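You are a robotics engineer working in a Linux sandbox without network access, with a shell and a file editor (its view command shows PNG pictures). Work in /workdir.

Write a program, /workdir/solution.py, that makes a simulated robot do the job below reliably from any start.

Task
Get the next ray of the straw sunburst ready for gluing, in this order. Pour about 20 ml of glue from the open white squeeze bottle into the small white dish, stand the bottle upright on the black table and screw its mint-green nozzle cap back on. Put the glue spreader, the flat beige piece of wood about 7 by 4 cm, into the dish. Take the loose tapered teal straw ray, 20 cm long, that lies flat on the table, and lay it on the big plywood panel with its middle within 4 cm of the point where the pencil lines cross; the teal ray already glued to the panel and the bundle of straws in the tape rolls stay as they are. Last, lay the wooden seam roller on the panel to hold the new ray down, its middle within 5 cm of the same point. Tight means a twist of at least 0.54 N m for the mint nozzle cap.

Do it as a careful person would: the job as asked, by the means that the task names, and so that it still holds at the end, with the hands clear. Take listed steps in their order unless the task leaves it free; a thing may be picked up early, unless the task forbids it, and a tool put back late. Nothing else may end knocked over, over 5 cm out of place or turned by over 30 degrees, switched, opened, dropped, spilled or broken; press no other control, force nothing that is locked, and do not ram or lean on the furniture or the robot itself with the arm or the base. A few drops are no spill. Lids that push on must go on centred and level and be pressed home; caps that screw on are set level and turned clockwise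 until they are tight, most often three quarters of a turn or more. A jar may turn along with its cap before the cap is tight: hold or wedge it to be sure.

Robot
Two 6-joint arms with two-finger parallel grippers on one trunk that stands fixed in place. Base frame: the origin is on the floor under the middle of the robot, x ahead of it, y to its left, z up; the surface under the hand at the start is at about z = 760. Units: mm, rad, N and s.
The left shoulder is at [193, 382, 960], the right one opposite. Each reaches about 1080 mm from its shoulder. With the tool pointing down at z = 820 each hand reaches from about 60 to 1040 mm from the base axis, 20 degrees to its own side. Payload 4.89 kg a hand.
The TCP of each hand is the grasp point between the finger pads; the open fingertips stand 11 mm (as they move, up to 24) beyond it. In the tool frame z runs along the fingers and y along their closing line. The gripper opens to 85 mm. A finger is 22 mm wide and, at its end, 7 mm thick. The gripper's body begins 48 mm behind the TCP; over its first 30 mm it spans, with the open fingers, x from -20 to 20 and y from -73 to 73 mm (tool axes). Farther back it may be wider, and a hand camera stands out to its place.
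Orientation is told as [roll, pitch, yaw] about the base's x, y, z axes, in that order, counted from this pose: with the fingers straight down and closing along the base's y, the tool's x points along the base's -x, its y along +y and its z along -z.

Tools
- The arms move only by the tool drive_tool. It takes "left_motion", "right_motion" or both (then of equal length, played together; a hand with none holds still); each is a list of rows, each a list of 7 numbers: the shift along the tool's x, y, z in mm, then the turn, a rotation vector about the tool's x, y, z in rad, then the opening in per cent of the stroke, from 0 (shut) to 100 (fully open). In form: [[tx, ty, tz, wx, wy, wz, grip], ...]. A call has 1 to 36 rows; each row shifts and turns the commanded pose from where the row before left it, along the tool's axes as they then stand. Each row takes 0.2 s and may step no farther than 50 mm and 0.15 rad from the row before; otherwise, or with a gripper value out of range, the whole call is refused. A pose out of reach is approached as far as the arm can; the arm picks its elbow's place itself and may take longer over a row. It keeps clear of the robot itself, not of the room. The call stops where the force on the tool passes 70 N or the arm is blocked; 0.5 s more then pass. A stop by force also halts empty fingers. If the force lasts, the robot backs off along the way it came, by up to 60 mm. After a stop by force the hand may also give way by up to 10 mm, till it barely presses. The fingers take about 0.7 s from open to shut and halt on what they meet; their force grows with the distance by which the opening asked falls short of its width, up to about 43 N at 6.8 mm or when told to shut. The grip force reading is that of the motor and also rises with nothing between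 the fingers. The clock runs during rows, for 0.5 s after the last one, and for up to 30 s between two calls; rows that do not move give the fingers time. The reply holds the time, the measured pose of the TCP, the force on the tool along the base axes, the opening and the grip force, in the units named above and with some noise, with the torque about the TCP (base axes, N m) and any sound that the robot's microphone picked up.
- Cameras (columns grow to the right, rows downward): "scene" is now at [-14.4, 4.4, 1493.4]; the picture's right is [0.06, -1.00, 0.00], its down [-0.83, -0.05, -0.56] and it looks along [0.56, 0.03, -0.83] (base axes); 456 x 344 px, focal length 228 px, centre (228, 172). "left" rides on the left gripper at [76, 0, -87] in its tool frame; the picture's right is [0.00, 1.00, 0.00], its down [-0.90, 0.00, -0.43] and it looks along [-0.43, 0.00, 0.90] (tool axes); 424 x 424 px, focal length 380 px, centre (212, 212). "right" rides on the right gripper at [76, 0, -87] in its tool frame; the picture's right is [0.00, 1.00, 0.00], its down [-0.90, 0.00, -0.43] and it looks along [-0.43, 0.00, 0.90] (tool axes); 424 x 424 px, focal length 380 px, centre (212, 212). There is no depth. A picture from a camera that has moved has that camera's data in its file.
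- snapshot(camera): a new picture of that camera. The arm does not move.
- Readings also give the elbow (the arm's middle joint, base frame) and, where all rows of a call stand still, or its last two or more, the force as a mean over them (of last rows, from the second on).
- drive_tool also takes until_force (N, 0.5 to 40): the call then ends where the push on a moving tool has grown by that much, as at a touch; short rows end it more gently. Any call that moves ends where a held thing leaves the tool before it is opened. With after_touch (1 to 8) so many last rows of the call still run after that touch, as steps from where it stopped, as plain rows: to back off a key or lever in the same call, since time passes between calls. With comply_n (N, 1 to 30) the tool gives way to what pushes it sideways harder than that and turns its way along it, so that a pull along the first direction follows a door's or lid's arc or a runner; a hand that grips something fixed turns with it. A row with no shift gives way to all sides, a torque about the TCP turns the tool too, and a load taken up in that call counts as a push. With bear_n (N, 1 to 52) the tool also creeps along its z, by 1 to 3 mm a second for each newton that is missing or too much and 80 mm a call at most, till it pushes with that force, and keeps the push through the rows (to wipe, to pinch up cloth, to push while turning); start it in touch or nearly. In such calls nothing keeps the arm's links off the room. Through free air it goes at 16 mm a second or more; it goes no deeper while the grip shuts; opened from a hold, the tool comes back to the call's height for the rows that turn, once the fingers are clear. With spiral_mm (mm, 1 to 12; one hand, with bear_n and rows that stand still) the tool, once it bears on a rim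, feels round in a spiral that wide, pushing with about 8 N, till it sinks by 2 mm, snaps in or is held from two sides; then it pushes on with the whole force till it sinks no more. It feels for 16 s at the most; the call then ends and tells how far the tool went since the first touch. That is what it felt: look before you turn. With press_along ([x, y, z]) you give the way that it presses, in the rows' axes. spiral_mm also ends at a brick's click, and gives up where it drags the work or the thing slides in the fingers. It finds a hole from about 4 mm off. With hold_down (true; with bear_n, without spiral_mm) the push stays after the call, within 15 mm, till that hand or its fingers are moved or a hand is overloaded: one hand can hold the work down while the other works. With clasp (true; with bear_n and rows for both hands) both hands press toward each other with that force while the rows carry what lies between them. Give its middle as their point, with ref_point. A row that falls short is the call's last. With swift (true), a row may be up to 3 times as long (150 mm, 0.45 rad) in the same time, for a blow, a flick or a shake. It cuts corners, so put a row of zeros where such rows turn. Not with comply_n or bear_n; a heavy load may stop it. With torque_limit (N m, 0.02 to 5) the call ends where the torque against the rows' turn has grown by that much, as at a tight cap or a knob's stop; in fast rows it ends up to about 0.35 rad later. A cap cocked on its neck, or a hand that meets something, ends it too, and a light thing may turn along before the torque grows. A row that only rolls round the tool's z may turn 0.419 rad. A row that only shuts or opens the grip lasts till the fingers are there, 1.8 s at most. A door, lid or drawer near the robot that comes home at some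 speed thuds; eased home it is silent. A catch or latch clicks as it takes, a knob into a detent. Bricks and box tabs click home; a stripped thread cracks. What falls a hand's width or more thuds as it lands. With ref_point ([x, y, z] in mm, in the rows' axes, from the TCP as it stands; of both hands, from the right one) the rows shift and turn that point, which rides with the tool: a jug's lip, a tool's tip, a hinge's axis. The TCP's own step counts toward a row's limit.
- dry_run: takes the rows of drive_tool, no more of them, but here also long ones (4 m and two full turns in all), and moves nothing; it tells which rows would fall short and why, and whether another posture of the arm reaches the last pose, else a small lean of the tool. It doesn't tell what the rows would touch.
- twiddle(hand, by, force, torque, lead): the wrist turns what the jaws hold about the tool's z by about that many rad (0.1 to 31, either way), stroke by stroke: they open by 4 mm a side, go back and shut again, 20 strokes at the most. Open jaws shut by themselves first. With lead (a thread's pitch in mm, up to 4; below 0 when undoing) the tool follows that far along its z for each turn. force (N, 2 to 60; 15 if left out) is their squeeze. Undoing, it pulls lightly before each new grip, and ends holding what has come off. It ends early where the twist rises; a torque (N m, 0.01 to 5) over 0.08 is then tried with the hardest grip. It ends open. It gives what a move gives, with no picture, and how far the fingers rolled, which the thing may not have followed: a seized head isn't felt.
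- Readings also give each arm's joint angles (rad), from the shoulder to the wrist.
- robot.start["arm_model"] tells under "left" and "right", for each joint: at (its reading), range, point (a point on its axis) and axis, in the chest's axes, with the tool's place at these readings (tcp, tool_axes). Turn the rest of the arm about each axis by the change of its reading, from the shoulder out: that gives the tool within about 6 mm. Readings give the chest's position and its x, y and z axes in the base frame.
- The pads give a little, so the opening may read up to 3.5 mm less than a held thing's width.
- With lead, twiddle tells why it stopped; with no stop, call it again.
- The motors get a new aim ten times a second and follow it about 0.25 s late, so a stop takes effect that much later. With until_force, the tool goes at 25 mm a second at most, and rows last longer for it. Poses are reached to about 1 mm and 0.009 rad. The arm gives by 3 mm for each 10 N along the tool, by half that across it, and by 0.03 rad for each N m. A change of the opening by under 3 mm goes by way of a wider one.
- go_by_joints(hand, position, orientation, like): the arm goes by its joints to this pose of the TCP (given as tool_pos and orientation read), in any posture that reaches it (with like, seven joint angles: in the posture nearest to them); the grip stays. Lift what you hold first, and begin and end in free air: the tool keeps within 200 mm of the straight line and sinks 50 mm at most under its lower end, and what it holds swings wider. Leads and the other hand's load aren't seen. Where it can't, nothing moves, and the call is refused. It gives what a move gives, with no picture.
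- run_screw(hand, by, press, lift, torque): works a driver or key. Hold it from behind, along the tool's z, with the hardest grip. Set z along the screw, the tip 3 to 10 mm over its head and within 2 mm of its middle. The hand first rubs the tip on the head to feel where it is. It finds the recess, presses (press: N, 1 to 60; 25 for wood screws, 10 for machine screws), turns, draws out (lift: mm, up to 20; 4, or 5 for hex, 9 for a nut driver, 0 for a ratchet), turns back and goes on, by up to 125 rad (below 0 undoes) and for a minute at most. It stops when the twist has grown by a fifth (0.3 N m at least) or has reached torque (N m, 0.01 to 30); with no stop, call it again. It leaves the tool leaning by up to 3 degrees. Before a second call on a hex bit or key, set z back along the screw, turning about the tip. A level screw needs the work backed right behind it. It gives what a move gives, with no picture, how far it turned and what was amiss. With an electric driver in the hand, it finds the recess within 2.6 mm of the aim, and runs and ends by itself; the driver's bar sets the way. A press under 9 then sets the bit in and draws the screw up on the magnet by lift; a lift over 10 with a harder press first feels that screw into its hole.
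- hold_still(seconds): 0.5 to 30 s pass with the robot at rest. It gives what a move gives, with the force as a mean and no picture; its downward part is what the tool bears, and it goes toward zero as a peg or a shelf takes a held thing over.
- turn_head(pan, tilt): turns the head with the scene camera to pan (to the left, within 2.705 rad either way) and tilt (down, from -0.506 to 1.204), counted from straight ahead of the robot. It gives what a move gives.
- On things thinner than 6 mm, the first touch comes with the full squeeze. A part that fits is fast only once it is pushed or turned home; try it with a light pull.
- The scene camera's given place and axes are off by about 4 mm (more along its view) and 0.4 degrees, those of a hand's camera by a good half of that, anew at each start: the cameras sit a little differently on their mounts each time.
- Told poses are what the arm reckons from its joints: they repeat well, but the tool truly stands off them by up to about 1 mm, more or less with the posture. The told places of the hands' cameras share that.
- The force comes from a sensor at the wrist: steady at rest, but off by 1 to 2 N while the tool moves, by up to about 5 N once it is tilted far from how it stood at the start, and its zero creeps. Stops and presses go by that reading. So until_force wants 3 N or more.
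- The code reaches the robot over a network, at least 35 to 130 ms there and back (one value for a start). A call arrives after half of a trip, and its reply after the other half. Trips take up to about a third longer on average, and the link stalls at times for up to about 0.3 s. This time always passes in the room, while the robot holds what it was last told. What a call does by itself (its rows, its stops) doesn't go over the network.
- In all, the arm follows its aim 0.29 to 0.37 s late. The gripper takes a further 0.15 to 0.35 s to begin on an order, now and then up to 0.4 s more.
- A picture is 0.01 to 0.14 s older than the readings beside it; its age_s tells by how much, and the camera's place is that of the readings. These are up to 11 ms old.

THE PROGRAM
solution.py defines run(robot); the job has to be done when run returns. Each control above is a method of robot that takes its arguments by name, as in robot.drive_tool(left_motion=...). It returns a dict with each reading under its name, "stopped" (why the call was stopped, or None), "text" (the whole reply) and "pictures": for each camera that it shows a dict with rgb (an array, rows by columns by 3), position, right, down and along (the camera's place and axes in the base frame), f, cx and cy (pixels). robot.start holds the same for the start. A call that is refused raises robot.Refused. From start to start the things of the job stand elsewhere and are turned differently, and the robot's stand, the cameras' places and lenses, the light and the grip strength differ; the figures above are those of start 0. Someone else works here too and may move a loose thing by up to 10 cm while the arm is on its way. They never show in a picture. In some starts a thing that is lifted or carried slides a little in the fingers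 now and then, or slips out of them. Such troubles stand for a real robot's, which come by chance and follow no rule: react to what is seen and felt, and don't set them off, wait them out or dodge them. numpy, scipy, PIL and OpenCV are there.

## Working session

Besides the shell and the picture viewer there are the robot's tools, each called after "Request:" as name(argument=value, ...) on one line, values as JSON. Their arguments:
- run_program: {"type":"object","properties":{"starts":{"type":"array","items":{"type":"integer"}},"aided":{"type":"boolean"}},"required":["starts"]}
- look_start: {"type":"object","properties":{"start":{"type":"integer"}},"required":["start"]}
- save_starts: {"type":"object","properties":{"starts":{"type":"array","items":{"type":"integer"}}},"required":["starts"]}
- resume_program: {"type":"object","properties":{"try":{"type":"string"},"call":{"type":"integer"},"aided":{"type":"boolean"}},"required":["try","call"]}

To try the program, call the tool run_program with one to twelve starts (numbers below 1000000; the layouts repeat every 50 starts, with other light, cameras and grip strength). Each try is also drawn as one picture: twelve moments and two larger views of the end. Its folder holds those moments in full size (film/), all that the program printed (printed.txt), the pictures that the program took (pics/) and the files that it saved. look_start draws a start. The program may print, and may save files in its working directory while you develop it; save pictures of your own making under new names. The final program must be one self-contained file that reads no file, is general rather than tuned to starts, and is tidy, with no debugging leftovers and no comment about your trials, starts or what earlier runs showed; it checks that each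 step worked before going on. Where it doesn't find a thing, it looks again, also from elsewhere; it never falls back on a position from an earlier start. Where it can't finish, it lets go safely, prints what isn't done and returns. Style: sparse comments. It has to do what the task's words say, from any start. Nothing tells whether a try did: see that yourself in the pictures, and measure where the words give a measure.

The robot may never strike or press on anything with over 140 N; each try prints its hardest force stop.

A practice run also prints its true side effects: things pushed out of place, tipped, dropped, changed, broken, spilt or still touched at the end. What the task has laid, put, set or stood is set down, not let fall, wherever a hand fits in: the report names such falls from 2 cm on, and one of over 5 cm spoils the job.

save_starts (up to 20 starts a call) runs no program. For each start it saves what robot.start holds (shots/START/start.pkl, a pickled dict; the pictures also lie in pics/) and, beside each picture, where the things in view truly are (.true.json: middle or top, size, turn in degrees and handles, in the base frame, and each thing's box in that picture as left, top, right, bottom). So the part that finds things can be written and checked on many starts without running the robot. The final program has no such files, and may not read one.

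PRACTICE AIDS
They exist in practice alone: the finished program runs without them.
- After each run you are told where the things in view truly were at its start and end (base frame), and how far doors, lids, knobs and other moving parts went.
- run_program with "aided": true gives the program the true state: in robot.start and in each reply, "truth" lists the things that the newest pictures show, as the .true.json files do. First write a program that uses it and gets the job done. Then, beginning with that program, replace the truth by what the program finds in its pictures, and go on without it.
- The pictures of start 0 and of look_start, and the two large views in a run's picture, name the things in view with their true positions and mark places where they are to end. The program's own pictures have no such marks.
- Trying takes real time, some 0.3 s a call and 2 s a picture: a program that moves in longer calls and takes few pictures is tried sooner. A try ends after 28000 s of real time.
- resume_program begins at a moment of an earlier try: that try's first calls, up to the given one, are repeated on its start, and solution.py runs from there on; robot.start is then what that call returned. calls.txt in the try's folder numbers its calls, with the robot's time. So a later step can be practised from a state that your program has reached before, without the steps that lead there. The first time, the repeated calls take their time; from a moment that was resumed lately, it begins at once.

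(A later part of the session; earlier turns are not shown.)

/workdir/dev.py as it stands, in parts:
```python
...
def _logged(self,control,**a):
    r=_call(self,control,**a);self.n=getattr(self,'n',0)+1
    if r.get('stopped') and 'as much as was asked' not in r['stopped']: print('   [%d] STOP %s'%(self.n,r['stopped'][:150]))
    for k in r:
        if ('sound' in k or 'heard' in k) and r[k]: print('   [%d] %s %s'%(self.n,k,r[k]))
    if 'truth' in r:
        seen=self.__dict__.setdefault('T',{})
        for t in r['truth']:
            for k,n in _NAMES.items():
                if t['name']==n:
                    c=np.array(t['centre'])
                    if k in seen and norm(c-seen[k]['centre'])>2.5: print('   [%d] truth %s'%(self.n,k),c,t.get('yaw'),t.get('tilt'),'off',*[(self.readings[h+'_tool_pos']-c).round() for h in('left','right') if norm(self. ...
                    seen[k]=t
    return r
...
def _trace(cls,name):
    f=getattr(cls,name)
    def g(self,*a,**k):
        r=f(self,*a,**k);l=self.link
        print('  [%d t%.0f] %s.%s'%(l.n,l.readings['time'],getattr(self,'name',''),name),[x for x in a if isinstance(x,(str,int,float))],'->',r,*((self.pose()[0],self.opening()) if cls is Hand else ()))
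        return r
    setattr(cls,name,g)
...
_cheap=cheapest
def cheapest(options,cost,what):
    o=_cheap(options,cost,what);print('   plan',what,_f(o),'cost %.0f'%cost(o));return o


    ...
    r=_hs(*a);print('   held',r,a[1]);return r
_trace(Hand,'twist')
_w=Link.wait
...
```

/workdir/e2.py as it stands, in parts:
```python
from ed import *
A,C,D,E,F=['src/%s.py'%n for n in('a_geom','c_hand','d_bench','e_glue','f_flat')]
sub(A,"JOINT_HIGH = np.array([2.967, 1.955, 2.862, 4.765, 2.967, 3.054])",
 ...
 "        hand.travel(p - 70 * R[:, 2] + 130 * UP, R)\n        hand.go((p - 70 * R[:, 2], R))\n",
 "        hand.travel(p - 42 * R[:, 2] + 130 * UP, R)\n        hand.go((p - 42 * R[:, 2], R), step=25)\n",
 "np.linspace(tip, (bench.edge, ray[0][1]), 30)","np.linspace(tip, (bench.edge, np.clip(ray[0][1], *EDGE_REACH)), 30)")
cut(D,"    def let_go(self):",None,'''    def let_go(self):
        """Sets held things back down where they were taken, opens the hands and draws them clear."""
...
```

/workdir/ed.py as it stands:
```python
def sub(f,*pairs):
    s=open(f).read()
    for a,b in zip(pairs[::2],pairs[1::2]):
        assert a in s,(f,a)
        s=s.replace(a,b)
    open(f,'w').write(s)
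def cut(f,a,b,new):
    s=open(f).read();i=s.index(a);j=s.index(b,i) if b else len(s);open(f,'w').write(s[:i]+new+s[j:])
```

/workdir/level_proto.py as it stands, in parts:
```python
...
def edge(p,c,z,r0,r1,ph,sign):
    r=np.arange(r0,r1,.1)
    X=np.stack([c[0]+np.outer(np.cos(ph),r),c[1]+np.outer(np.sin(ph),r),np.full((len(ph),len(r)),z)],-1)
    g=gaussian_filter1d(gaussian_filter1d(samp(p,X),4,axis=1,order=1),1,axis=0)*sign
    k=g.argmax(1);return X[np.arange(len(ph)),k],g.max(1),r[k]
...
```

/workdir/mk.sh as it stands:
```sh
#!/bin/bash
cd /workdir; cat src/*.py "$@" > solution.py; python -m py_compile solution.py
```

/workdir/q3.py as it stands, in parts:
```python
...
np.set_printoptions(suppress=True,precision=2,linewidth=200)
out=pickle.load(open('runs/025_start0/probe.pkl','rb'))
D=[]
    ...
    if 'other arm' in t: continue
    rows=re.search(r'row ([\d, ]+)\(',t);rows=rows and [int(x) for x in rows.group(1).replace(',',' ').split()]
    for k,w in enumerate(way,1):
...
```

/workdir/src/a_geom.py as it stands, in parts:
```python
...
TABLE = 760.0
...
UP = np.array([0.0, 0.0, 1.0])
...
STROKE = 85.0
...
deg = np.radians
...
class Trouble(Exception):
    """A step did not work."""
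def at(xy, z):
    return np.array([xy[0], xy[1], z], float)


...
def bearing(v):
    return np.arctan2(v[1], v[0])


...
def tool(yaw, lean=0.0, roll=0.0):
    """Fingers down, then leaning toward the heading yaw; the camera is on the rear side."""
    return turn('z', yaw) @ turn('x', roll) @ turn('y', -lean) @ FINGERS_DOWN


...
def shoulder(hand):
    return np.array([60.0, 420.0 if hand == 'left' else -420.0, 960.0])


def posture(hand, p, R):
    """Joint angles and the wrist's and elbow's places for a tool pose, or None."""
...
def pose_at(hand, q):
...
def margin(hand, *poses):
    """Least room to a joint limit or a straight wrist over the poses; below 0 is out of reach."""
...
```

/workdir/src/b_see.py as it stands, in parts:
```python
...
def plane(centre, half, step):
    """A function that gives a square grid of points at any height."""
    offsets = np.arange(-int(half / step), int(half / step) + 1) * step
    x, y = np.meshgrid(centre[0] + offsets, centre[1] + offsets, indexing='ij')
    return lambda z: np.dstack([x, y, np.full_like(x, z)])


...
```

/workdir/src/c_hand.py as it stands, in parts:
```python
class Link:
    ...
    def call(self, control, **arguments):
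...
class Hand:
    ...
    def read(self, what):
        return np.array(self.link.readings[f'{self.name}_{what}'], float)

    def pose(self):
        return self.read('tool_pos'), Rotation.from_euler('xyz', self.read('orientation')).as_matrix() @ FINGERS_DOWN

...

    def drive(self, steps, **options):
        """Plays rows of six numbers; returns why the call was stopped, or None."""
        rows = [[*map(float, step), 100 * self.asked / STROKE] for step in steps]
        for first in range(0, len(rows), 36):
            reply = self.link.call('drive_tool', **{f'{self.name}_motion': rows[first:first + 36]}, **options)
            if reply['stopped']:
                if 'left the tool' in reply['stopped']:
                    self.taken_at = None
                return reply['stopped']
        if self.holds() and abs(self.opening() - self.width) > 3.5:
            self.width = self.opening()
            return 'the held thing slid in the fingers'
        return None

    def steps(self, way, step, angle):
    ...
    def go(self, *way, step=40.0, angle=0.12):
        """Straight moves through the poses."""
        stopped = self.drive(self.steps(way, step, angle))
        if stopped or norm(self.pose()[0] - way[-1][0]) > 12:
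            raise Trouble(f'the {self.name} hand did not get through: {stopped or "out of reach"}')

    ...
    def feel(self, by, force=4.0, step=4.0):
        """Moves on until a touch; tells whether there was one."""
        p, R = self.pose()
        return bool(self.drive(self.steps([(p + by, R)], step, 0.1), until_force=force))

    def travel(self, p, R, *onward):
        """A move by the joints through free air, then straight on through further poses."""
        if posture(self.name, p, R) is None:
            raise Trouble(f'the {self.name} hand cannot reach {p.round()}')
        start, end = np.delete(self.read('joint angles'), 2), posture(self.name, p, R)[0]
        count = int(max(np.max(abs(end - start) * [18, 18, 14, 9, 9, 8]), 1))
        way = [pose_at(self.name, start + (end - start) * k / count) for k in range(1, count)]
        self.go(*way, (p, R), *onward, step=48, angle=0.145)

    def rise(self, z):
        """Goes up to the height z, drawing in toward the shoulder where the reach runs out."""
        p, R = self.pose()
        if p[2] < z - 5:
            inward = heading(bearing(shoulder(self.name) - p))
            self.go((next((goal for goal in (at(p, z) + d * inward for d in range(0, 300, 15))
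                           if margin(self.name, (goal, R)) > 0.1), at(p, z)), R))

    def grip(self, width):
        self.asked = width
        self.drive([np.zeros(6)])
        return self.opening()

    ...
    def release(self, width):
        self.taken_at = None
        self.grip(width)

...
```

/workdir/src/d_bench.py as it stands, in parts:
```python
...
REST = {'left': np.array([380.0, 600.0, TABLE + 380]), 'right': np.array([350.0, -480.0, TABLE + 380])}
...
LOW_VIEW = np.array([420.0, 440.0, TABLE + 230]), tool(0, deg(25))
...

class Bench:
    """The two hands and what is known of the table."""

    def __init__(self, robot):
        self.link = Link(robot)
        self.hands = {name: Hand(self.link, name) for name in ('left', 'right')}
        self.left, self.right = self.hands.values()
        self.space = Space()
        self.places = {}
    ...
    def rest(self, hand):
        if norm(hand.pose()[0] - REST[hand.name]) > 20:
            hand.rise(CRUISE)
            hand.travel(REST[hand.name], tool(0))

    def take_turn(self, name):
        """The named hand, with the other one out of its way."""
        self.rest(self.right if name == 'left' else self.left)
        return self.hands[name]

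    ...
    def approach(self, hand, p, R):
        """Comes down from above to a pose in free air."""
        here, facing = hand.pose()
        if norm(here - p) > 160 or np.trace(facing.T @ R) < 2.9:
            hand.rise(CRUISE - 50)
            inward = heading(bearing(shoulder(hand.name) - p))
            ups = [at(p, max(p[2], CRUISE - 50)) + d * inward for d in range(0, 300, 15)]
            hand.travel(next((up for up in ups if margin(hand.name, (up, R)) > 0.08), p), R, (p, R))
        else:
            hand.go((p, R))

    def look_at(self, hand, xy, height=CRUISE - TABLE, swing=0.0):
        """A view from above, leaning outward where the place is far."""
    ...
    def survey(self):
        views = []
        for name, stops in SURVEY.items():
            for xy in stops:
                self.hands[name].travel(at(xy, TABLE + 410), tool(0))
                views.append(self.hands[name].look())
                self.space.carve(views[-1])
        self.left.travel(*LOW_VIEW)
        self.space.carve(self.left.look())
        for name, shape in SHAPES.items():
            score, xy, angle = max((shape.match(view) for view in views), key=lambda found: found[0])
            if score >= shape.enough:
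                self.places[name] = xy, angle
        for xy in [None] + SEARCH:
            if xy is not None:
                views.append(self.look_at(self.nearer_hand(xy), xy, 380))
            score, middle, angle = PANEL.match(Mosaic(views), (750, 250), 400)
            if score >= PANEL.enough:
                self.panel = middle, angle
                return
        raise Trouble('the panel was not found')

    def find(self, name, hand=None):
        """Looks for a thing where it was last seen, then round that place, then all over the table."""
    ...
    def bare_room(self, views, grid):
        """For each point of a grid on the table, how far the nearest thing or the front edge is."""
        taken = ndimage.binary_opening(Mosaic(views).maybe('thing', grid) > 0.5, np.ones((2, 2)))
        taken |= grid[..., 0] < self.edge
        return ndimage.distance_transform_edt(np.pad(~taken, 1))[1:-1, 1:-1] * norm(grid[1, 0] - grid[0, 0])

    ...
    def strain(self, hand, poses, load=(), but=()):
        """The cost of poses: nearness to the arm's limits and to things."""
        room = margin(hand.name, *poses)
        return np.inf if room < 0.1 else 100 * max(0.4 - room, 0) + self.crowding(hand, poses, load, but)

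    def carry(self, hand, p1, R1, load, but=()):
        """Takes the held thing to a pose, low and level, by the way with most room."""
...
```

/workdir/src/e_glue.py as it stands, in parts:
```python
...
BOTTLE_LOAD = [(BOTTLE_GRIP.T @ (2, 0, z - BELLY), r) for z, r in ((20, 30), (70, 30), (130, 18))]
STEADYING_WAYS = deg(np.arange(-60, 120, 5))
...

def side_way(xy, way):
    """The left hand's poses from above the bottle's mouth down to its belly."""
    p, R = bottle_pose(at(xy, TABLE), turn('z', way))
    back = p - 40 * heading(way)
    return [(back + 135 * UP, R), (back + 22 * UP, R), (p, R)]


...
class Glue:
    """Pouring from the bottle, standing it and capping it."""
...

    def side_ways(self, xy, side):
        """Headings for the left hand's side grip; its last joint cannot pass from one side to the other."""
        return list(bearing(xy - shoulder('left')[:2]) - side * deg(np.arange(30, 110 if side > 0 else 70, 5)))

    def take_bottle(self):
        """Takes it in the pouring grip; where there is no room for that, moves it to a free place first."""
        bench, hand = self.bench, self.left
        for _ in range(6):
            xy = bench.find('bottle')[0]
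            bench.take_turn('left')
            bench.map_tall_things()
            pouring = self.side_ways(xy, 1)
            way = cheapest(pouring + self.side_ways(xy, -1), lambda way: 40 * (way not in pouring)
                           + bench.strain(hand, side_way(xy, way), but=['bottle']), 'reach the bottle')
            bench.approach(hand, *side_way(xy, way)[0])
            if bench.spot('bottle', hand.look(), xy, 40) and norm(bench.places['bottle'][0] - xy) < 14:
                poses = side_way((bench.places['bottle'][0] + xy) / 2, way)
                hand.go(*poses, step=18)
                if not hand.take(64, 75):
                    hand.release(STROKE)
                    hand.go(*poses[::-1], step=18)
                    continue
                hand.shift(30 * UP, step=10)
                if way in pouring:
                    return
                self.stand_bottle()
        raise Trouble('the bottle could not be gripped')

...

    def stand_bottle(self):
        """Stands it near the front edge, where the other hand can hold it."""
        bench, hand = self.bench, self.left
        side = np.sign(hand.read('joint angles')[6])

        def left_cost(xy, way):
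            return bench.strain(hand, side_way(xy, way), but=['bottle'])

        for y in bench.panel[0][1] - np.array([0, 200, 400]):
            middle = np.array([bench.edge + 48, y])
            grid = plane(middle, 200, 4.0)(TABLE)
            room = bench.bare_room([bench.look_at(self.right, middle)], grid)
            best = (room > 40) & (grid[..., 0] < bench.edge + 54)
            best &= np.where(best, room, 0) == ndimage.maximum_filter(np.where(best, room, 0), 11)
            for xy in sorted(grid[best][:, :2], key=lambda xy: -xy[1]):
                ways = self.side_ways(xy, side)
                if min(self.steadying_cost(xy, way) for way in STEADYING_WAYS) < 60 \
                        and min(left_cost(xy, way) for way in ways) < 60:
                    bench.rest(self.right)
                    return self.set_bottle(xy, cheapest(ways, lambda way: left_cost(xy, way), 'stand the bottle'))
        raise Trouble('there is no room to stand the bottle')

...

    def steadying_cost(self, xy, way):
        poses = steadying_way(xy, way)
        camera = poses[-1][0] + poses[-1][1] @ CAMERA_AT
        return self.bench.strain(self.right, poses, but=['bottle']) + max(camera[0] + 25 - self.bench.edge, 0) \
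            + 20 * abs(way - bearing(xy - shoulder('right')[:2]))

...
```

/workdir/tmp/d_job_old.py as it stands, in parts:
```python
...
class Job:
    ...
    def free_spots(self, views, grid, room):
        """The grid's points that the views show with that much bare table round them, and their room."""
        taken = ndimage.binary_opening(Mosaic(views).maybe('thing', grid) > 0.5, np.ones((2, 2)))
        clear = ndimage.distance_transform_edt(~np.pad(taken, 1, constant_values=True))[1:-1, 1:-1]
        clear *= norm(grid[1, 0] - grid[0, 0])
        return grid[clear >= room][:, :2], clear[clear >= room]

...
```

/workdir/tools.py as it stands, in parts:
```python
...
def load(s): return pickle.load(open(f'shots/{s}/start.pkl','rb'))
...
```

View /workdir/runs/027_start105/film.png

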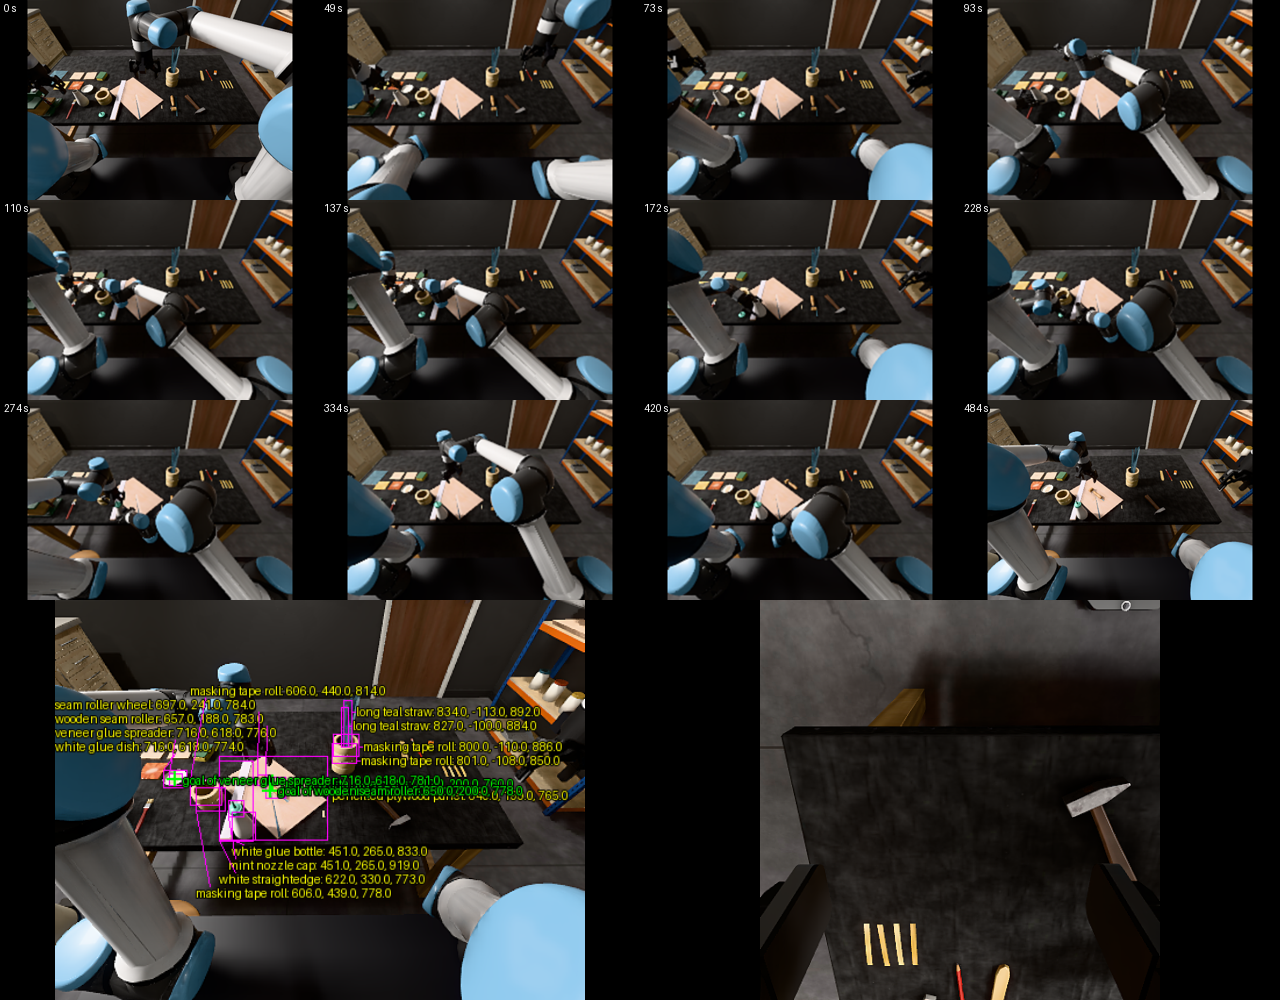

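```bash
cd /workdir; ls -l --time-style=full-iso runs/027_start*/printed.txt | cut -c25-; cat > t7.py <<'EOF'

def run(robot):
    import re
    np.set_printoptions(suppress=True,precision=2,linewidth=200)
    b=Bench(robot)
    for h in b.hands.values(): b.rest(h)
    h=b.left;log=[]
    for side in (-1,1):
      for x in (448,498,548):
        for y in (313,213,113,13):
          xy=np.array([x,y],float);line=''
          for w in Glue.side_ways(None,xy,side)[::1 if side<0 else 2]:
            way=side_way(xy,w);p,R=way[-1];way=[(p+60*UP,R),(p+20*UP,R),(p-12*UP,R),way[1],way[0]]
            m=margin('left',*way)
            if m<.1: line+='  -- ';continue
            start,end=np.delete(h.read('joint angles'),2),posture('left',*way[0])[0]
            full=[pose_at('left',start+(end-start)*k/14) for k in range(1,14)]+way
            t=robot.dry_run(left_motion=[[*map(float,s),100] for s in h.steps(full,500,3)])['text']
            ok='every row' in t;line+=' %.2f'%m if ok else ' BAD '
            if not ok: log.append((side,x,y,round(w,2),round(m,2),posture('left',p,R)[0],t[28:100]))
          print(side,x,y,line)
    for l in log[:12]: print(*l)
EOF
./mk.sh t7.py
```

```text
  10 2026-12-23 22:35:47.870764591 +0000 runs/027_start105/printed.txt
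 362 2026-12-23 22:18:21.756870174 +0000 runs/027_start162/printed.txt
  10 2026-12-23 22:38:18.427544197 +0000 runs/027_start72/printed.txt
  10 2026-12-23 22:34:12.836053765 +0000 runs/027_start81/printed.txt
```

Request:
run_program(starts=[0], aided=true)

```text
start 0: the program ran to its end; ended at 22 s after 155 calls; force stops 0; side effects: none; picture: runs/028_start0/film.png
truly, at the start (base frame, mm): white glue bottle middle [491.0, 637.0, 833.0], turned 23.0 degrees; white glue dish middle [720.0, 650.0, 774.0], turned 90.0 degrees; black work table top [760.0, 250.0, 760.0], turned 90.0 degrees; veneer glue spreader middle [835.0, 563.0, 762.0], turned 73.0 degrees; cut teal ray middle [600.0, -80.0, 760.0], its own corners [[700.0, -84.0, 760.0], [500.0, -71.0, 760.0], [500.0, -80.0, 760.0], [700.0, -85.0, 760.0]], 100% lying open; pencilled plywood panel middle [699.0, 249.0, 765.0], turned 135.0 degrees; wooden seam roller middle [780.0, 59.0, 773.0], turned 135.0 degrees; veneer slip middle [584.0, 34.0, 760.0], turned 92.0 degrees; press platen middle [585.0, 985.0, 858.0], slid to 0.0 (shut 0.0, open 58.0); seam roller wheel middle [738.0, 8.0, 775.0], turned to -1.4 degrees (shut 0.0, open 360.0); small hammer middle [604.0, -205.0, 771.0], turned 28.0 degrees
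truly, at the end (base frame, mm): white glue bottle middle [491.0, 637.0, 833.0], turned 23.0 degrees; white glue dish middle [720.0, 650.0, 774.0], turned 90.0 degrees; black work table top [760.0, 250.0, 760.0], turned 90.0 degrees; veneer glue spreader middle [835.0, 563.0, 762.0], turned 73.0 degrees; cut teal ray middle [600.0, -80.0, 760.0], its own corners [[700.0, -84.0, 760.0], [500.0, -71.0, 760.0], [500.0, -80.0, 760.0], [700.0, -85.0, 760.0]], 100% lying open; pencilled plywood panel middle [699.0, 249.0, 765.0], turned 135.0 degrees; wooden seam roller middle [780.0, 59.0, 773.0], turned 135.0 degrees; mint nozzle cap middle [510.0, 470.0, 786.0], turned 90.0 degrees; masking tape roll middle [656.0, 490.0, 814.0], turned -70.0 degrees; red glue brush middle [570.0, 725.0, 764.0], turned 6.0 degrees
truly, parts that move: press platen slides from 0 (shut) to 58 (open) mm: 0 at the start, 0 to 0 on the way, 0 at the end; seam roller wheel turns from 0 (shut) to 360 (open) degrees: -1.4 at the start, -1.4 to -1.4 on the way, -1.4 at the end
1 498 113  0.13 0.21 0.30 0.26 0.17  --   --   -- 
-1 498 13  0.14 0.21 0.30 0.27 0.18 0.11  --   -- 
-1 548 313  0.13 0.21 0.30 0.25 0.16  --   --   -- 
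-1 548 213  0.13 0.21 0.30 0.25 0.17  --   --   -- 
-1 548 113  0.14 0.21 0.30 0.26 0.18 0.10  --   -- 
-1 548 13  0.14 0.22 0.29 0.28 0.19 0.12  --   -- 
1 448 313   --   --  0.19 0.32 0.45 0.57 0.68 0.78
1 448 213   --  0.13 0.27 0.40 0.52 0.65 0.76 0.85
1 448 113  0.16 0.25 0.38 0.44 0.52 0.60 0.70 0.80
1 448 13  0.35 0.40 0.39 0.41 0.47 0.55 0.65 0.75
1 498 313   --  0.15 0.29 0.42 0.55 0.65 0.74 0.84
1 498 213  0.13 0.22 0.36 0.45 0.52 0.61 0.71 0.81
1 498 113  0.27 0.35 0.39 0.42 0.48 0.57 0.67 0.77
1 498 13  0.45 0.42 0.39 0.40 0.45 0.53 0.62 0.73
1 548 313  0.18 0.26 0.39 0.44 0.51 0.60 0.70 0.80
1 548 213  0.26 0.34 0.39 0.42 0.49 0.57 0.67 0.77
1 548 113  0.39 0.41 0.39 0.40 0.46 0.54 0.64 0.74
1 548 13  0.54 0.43 0.39 0.39 0.43 0.51 0.60 0.71
-1 448 313 0.43 0.12 [ 0.29  1.02  2.6   4.58  2.19 -2.75] row 16, 17 (row 16: the arm would meet the robot's body; short by 27.0 m
-1 448 313 0.52 0.17 [ 0.34  0.98  2.57  4.44  2.3  -2.64] row 16, 17 (row 16: the arm would meet the robot's body; short by 19.0 m
-1 448 313 0.6 0.12 [ 0.38  0.93  2.55  4.28  2.4  -2.52] row 16, 17 (row 16: the arm would meet the robot's body; short by 9.0 mm
-1 448 213 0.12 0.16 [ 0.45  0.99  2.55  4.54  2.07 -2.85] row 15, 16, 17 (row 15: the arm would meet the robot's body; short by 5.
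-1 448 213 0.21 0.21 [ 0.51  0.96  2.52  4.43  2.19 -2.75] row 16, 17 (row 16: the arm would meet the robot's body; short by 34.0 m
-1 448 213 0.3 0.22 [ 0.55  0.93  2.49  4.31  2.3  -2.65] row 16, 17 (row 16: the arm would meet the robot's body; short by 31.0 m
-1 448 213 0.38 0.13 [ 0.59  0.9   2.46  4.17  2.39 -2.54] row 16, 17 (row 16: the arm would meet the robot's body; short by 24.0 m
-1 448 113 -0.15 0.13 [ 0.58  0.94  2.45  4.43  1.95 -2.93] row 16, 17 (row 16: the arm would meet the robot's body; short by 34.0 m
-1 448 113 -0.06 0.21 [ 0.64  0.93  2.42  4.35  2.07 -2.84] row 15, 16, 17 (row 15: the arm would meet the robot's body; short by 4.
-1 448 113 0.03 0.3 [ 0.68  0.91  2.39  4.26  2.19 -2.76] row 16, 17 (row 16: the arm would meet the robot's body; short by 35.0 m
-1 448 113 0.12 0.24 [ 0.72  0.89  2.36  4.15  2.29 -2.66] row 16, 17 (row 16: the arm would meet the robot's body; short by 31.0 m
-1 448 113 0.2 0.16 [ 0.76  0.87  2.33  4.03  2.38 -2.55] row 16, 17 (row 16: the arm would meet the robot's body; short by 27.0 m
```

```bash
cd /workdir; ./mk.sh; cat runs/028_start0/printed.txt | head -8; python3 - <<'EOF'
from solution import *
import pickle,re
np.set_printoptions(suppress=True,precision=0,linewidth=200)
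def pts(h,p,R):
    q,P=posture(h,p,R);return p-242*R[:,2],P[0],P[1]
for x,y,w,dz,tag in[(448,313,.6,-12,'BAD9'),(448,313,.6,-3,'edge'),(448,313,.52,7,'edge'),(448,213,.12,25,'edge'),(448,113,-.06,24,'edge'),(448,113,.2,15,'edge'),(498,113,-.09,-12,'ok'),(498,13,-.22,-12,'ok')]:
    p,R=side_way(np.array([x,y],float),w)[-1];print(tag,*pts('left',p+dz*UP,R))
out=pickle.load(open('runs/026_start0/probe.pkl','rb'))
for op,x,y,a,way,t in out:
    if op==30 and x==374 and y>-140:
        rows='every row' not in t and [int(v) for v in re.search(r'row ([\d, ]+)\(',t).group(1).replace(',',' ').split()]
        print(y,round(np.degrees(a)),rows,*pts('right',*way[14]))
m=[]
for name,hn,p,R,way,t in pickle.load(open('runs/025_start0/probe.pkl','rb')):
    if 'every row' in t:
        P=np.array(pts(hn,p,R));k=P[:2,0].argmin();m.append((P[k,0],name,P[k]))
for v in sorted(m,key=lambda v:v[0])[:22]: print(v[1],v[2],end='; ')
EOF
```

```text
-1 448 313   --   --  BAD  BAD  BAD   --   --   -- 
-1 448 213   --  BAD  BAD  BAD  BAD   --   --   -- 
-1 448 113  BAD  BAD  BAD  BAD  BAD   --   --   -- 
-1 448 13  BAD  BAD  BAD  BAD  BAD  BAD   --   -- 
-1 498 313  0.12 0.19 0.24 0.23 0.14  --   --   -- 
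-1 498 213  0.13 0.21 0.30 0.24 0.15  --   --   -- 
-1 498 113  0.13 0.21 0.30 0.26 0.17  --   --   -- 
-1 498 13  0.14 0.21 0.30 0.27 0.18 0.11  --   -- 
BAD9 [270. 191. 904.] [206. 217. 831.] [256. 341. 831.]
edge [270. 191. 913.] [206. 217. 840.] [256. 341. 840.]
edge [261. 206. 923.] [201. 227. 845.] [246. 353. 845.]
edge [234. 187. 941.] [186. 210. 856.] [244. 331. 856.]
edge [233. 126. 940.] [190. 158. 855.] [269. 266. 855.]
edge [237.  70. 931.] [187. 117. 857.] [279. 214. 857.]
ok [283. 132. 904.] [240. 158. 817.] [308. 274. 817.]
ok [288.  60. 904.] [248.  93. 818.] [333. 196. 818.]
-50 -4 False [283. 266. 760.] [283. 266. 860.] [401. 202. 860.]
-50 2 [14, 15] [251. 255. 760.] [251. 255. 860.] [370. 195. 860.]
-50 10 [14, 15] [210. 235. 760.] [210. 235. 860.] [332. 180. 860.]
-80 -4 False [283. 236. 760.] [283. 236. 860.] [399. 169. 860.]
-80 2 False [251. 225. 760.] [251. 225. 860.] [369. 162. 860.]
-80 10 [15, 16] [210. 205. 760.] [210. 205. 860.] [330. 147. 860.]
-130 -4 False [283. 186. 760.] [283. 186. 860.] [397. 115. 860.]
-130 2 False [251. 175. 760.] [251. 175. 860.] [367. 108. 860.]
-130 10 [15, 16] [210. 155. 760.] [210. 155. 860.] [328.  93. 860.]
steady [110. -89. 991.]; steady [141. -55. 987.]; steady [148. -14. 987.]; steady [151.  43. 988.]; steady [151.   6. 997.]; steady [160. -21. 882.]; steady [ 163. -123.  984.]; steady [ 163. -103.  882.]; steady [ 164. -134.  876.]; steady [ 167. -133.  876.]; side- [174. 228. 870.]; ray [185. -99. 944.]; ray [195. -39. 953.]; side- [201. 270. 967.]; steady [ 206. -235.  987.]; steady [206. -17. 878.]; steady [ 209. -200.  981.]; steady [209. 146. 998.]; ray [214. -51. 977.]; ray [ 219. -114.  939.]; steady [221.  37. 876.]; ray [228. -42. 976.]; 
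```

```bash
cd /workdir; cat > e3.py <<'EOF'
from ed import *
A,C,D,E,F=['src/%s.py'%n for n in('a_geom','c_hand','d_bench','e_glue','f_flat')]
sub(C,'''    def drive(self, steps, **options):
        """Plays rows of six numbers; returns why the call was stopped, or None."""
        rows = [[*map(float, step), 100 * self.asked / STROKE] for step in steps]
        for first in range(0, len(rows), 36):
            reply = self.link.call('drive_tool', **{f'{self.name}_motion': rows[first:first + 36]}, **options)
''','''    def motion(self, steps, opening):
        return {f'{self.name}_motion': [[*map(float, step), 100 * opening / STROKE] for step in steps]}

    def drive(self, steps, **options):
        """Plays rows of six numbers; returns why the call was stopped, or None."""
        for first in range(0, len(steps), 36):
            reply = self.link.call('drive_tool', **self.motion(steps[first:first + 36], self.asked), **options)
''')
cut(C,"    def travel(self","    def rise(",'''    def by_joints(self, p, R, count=None):
        """Poses on the way to p, R with all joints turning evenly."""
        if posture(self.name, p, R) is None:
            raise Trouble(f'the {self.name} hand cannot reach {p.round()}')
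        start, end = np.delete(self.read('joint angles'), 2), posture(self.name, p, R)[0]
        count = count or int(max(np.max(abs(end - start) * [18, 18, 14, 9, 9, 8]), 1))
        return [pose_at(self.name, start + (end - start) * k / count) for k in range(1, count)]

    def travel(self, *way):
        """A move by the joints through free air, then straight on through further poses."""
        self.go(*self.by_joints(*way[0]), *way, step=48, angle=0.145)

    def reaches(self, way):
        """Whether the open hand could go through the poses without meeting the robot itself."""
        steps = self.steps(self.by_joints(*way[0], 14) + way, 1000, np.pi)
        return f'{self.name} hand would fall short' not in self.link.call('dry_run', **self.motion(steps, STROKE))

''')
sub(F,"hand.travel(p - 42 * R[:, 2] + 130 * UP, R)\n        hand.go((p - 42 * R[:, 2], R), step=25)\n","hand.travel((p - 42 * R[:, 2] + 130 * UP, R))\n        hand.go((p - 42 * R[:, 2], R), step=25)\n")
sub(D,"hand.travel(REST[hand.name], tool(0))","hand.travel((REST[hand.name], tool(0)))",
 "hand.travel(next((up for up in ups if margin(hand.name, (up, R)) > 0.08), p), R, (p, R))","hand.travel((next((up for up in ups if margin(hand.name, (up, R)) > 0.08), p), R), (p, R))",
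 "travel(at(xy, TABLE + 410), tool(0))","travel((at(xy, TABLE + 410), tool(0)))",
 "travel(*LOW_VIEW)","travel(LOW_VIEW)")
cut(D,"def cheapest(","class Bench:",'''def cheapest(options, cost, what, fits=lambda option: True):
    costs = [cost(option) for option in options]
    for index in np.argsort(costs, kind='stable')[:40]:
        if np.isfinite(costs[index]) and fits(options[index]):
            return options[index]
    raise Trouble(f'there is no way to {what}')


''')
cut(E,"    def side_ways(self","    def take_bottle(",'''    def side_cost(self, xy, way):
        return self.bench.strain(self.left, side_way(xy, way), but=['bottle'])

''')
sub(E,"def side_way(xy, way):",'''def side_ways(xy, side):
    """Headings for the left hand's side grip; its last joint cannot pass from one side to the other."""
    return list(bearing(xy - shoulder('left')[:2]) - side * deg(np.arange(30, 110 if side > 0 else 70, 5)))


def side_way(xy, way):''',
'''            pouring = self.side_ways(xy, 1)
            way = cheapest(pouring + self.side_ways(xy, -1), lambda way: 40 * (way not in pouring)
                           + bench.strain(hand, side_way(xy, way), but=['bottle']), 'reach the bottle')
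''','''            pouring = side_ways(xy, 1)
            way = cheapest(pouring + side_ways(xy, -1), lambda way: 40 * (way not in pouring) + self.side_cost(xy, way),
                           'reach the bottle', lambda way: hand.reaches(side_way(xy, way)))
''',
"                self.stand_bottle()\n        raise Trouble('the bottle could not be gripped')","                self.shift_bottle(xy)\n        raise Trouble('the bottle could not be gripped')")
cut(E,"    def stand_bottle(self):","    def steadying_cost(",'''    def free_spots(self, middle, depth):
        """The roomiest places for the bottle in a strip along the table's edge."""
        grid = plane(middle, 200, 4.0)(TABLE)
        room = self.bench.bare_room([self.bench.look_at(self.right, middle)], grid)
        room *= (room > 40) & (abs(grid[..., 0] - middle[0]) < depth)
        return grid[(room > 0) & (room == ndimage.maximum_filter(room, 11))][:, :2]

    def shift_bottle(self, start):
        """Stands it where there is room for the pouring grip."""
        for y in start[1] - np.array([230, 430, 630]):
            for xy in self.free_spots(np.array([self.bench.edge + 130, y]), 35):
                if min(self.side_cost(xy, way) for way in side_ways(xy, 1)) < 25 and self.set_bottle(xy, -1):
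                    return
        raise Trouble('there is no room to take the bottle anew')

    def stand_bottle(self):
        """Stands it near the front edge, where the other hand can hold it."""
        for y in self.bench.panel[0][1] - np.array([0, 200, 400]):
            for xy in sorted(self.free_spots(np.array([self.bench.edge + 48, y]), 6), key=lambda xy: -xy[1]):
                if min(self.steadying_cost(xy, way) for way in STEADYING_WAYS) < 60 and self.set_bottle(xy, 1):
                    return
        raise Trouble('there is no room to stand the bottle')

    def set_bottle(self, xy, side):
        """Sets it down at xy; False if the hand has no room there."""
        hand = self.bench.take_turn('left')
        cost, way = min((self.side_cost(xy, way), way) for way in side_ways(xy, side))
        poses = side_way(xy, way)
        p, R = poses[-1]
        if cost > 60 or not hand.reaches([(p + 35 * UP, R), (p - 8 * UP, R), *poses[-2::-1]]):
            return False
        self.bench.carry(hand, p + 35 * UP, R, BOTTLE_LOAD, ['bottle'])
        if not hand.feel(-50 * UP, step=3) or hand.pose()[0][2] > p[2] + 6.5:
            raise Trouble('the bottle did not come down on the bare table')
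        self.bench.places['bottle'] = xy, 0.0
        hand.release(STROKE)
        hand.go(*poses[-2::-1], step=18)
        return True

''')
sub('dev.py',"def cheapest(options,cost,what):\n    o=_cheap(options,cost,what)","def cheapest(options,cost,what,*a):\n    o=_cheap(options,cost,what,*a)",
 "_trace(Hand,'twist')","_trace(Hand,'twist');_trace(Hand,'reaches')",
 "    for k in r:\n        if ('sound'","    if 'short' in r.get('text','') or 'blocked' in r.get('text',''): print('   [%d] SHORT %s'%(self.n,r['text'][max(r['text'].find('short')-60,0):][:220].replace('\\n',' ')))\n    for k in r:\n        if ('sound'")
EOF
python3 e3.py; ./mk.sh; python3 -c "import solution"; awk 'length>120{print FILENAME": "FNR}' src/*.py; grep -n "travel(" src/*.py | cut -c1-150; ./mk.sh dev.py
```

```text
src/c_hand.py:88:    def travel(self, *way):
src/d_bench.py:33:            hand.travel((REST[hand.name], tool(0)))
src/d_bench.py:50:            hand.travel((next((up for up in ups if margin(hand.name, (up, R)) > 0.08), p), R), (p, R))
src/d_bench.py:79:                self.hands[name].travel((at(xy, TABLE + 410), tool(0)))
src/d_bench.py:82:        self.left.travel(LOW_VIEW)
src/f_flat.py:193:        hand.travel((p - 42 * R[:, 2] + 130 * UP, R))
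```

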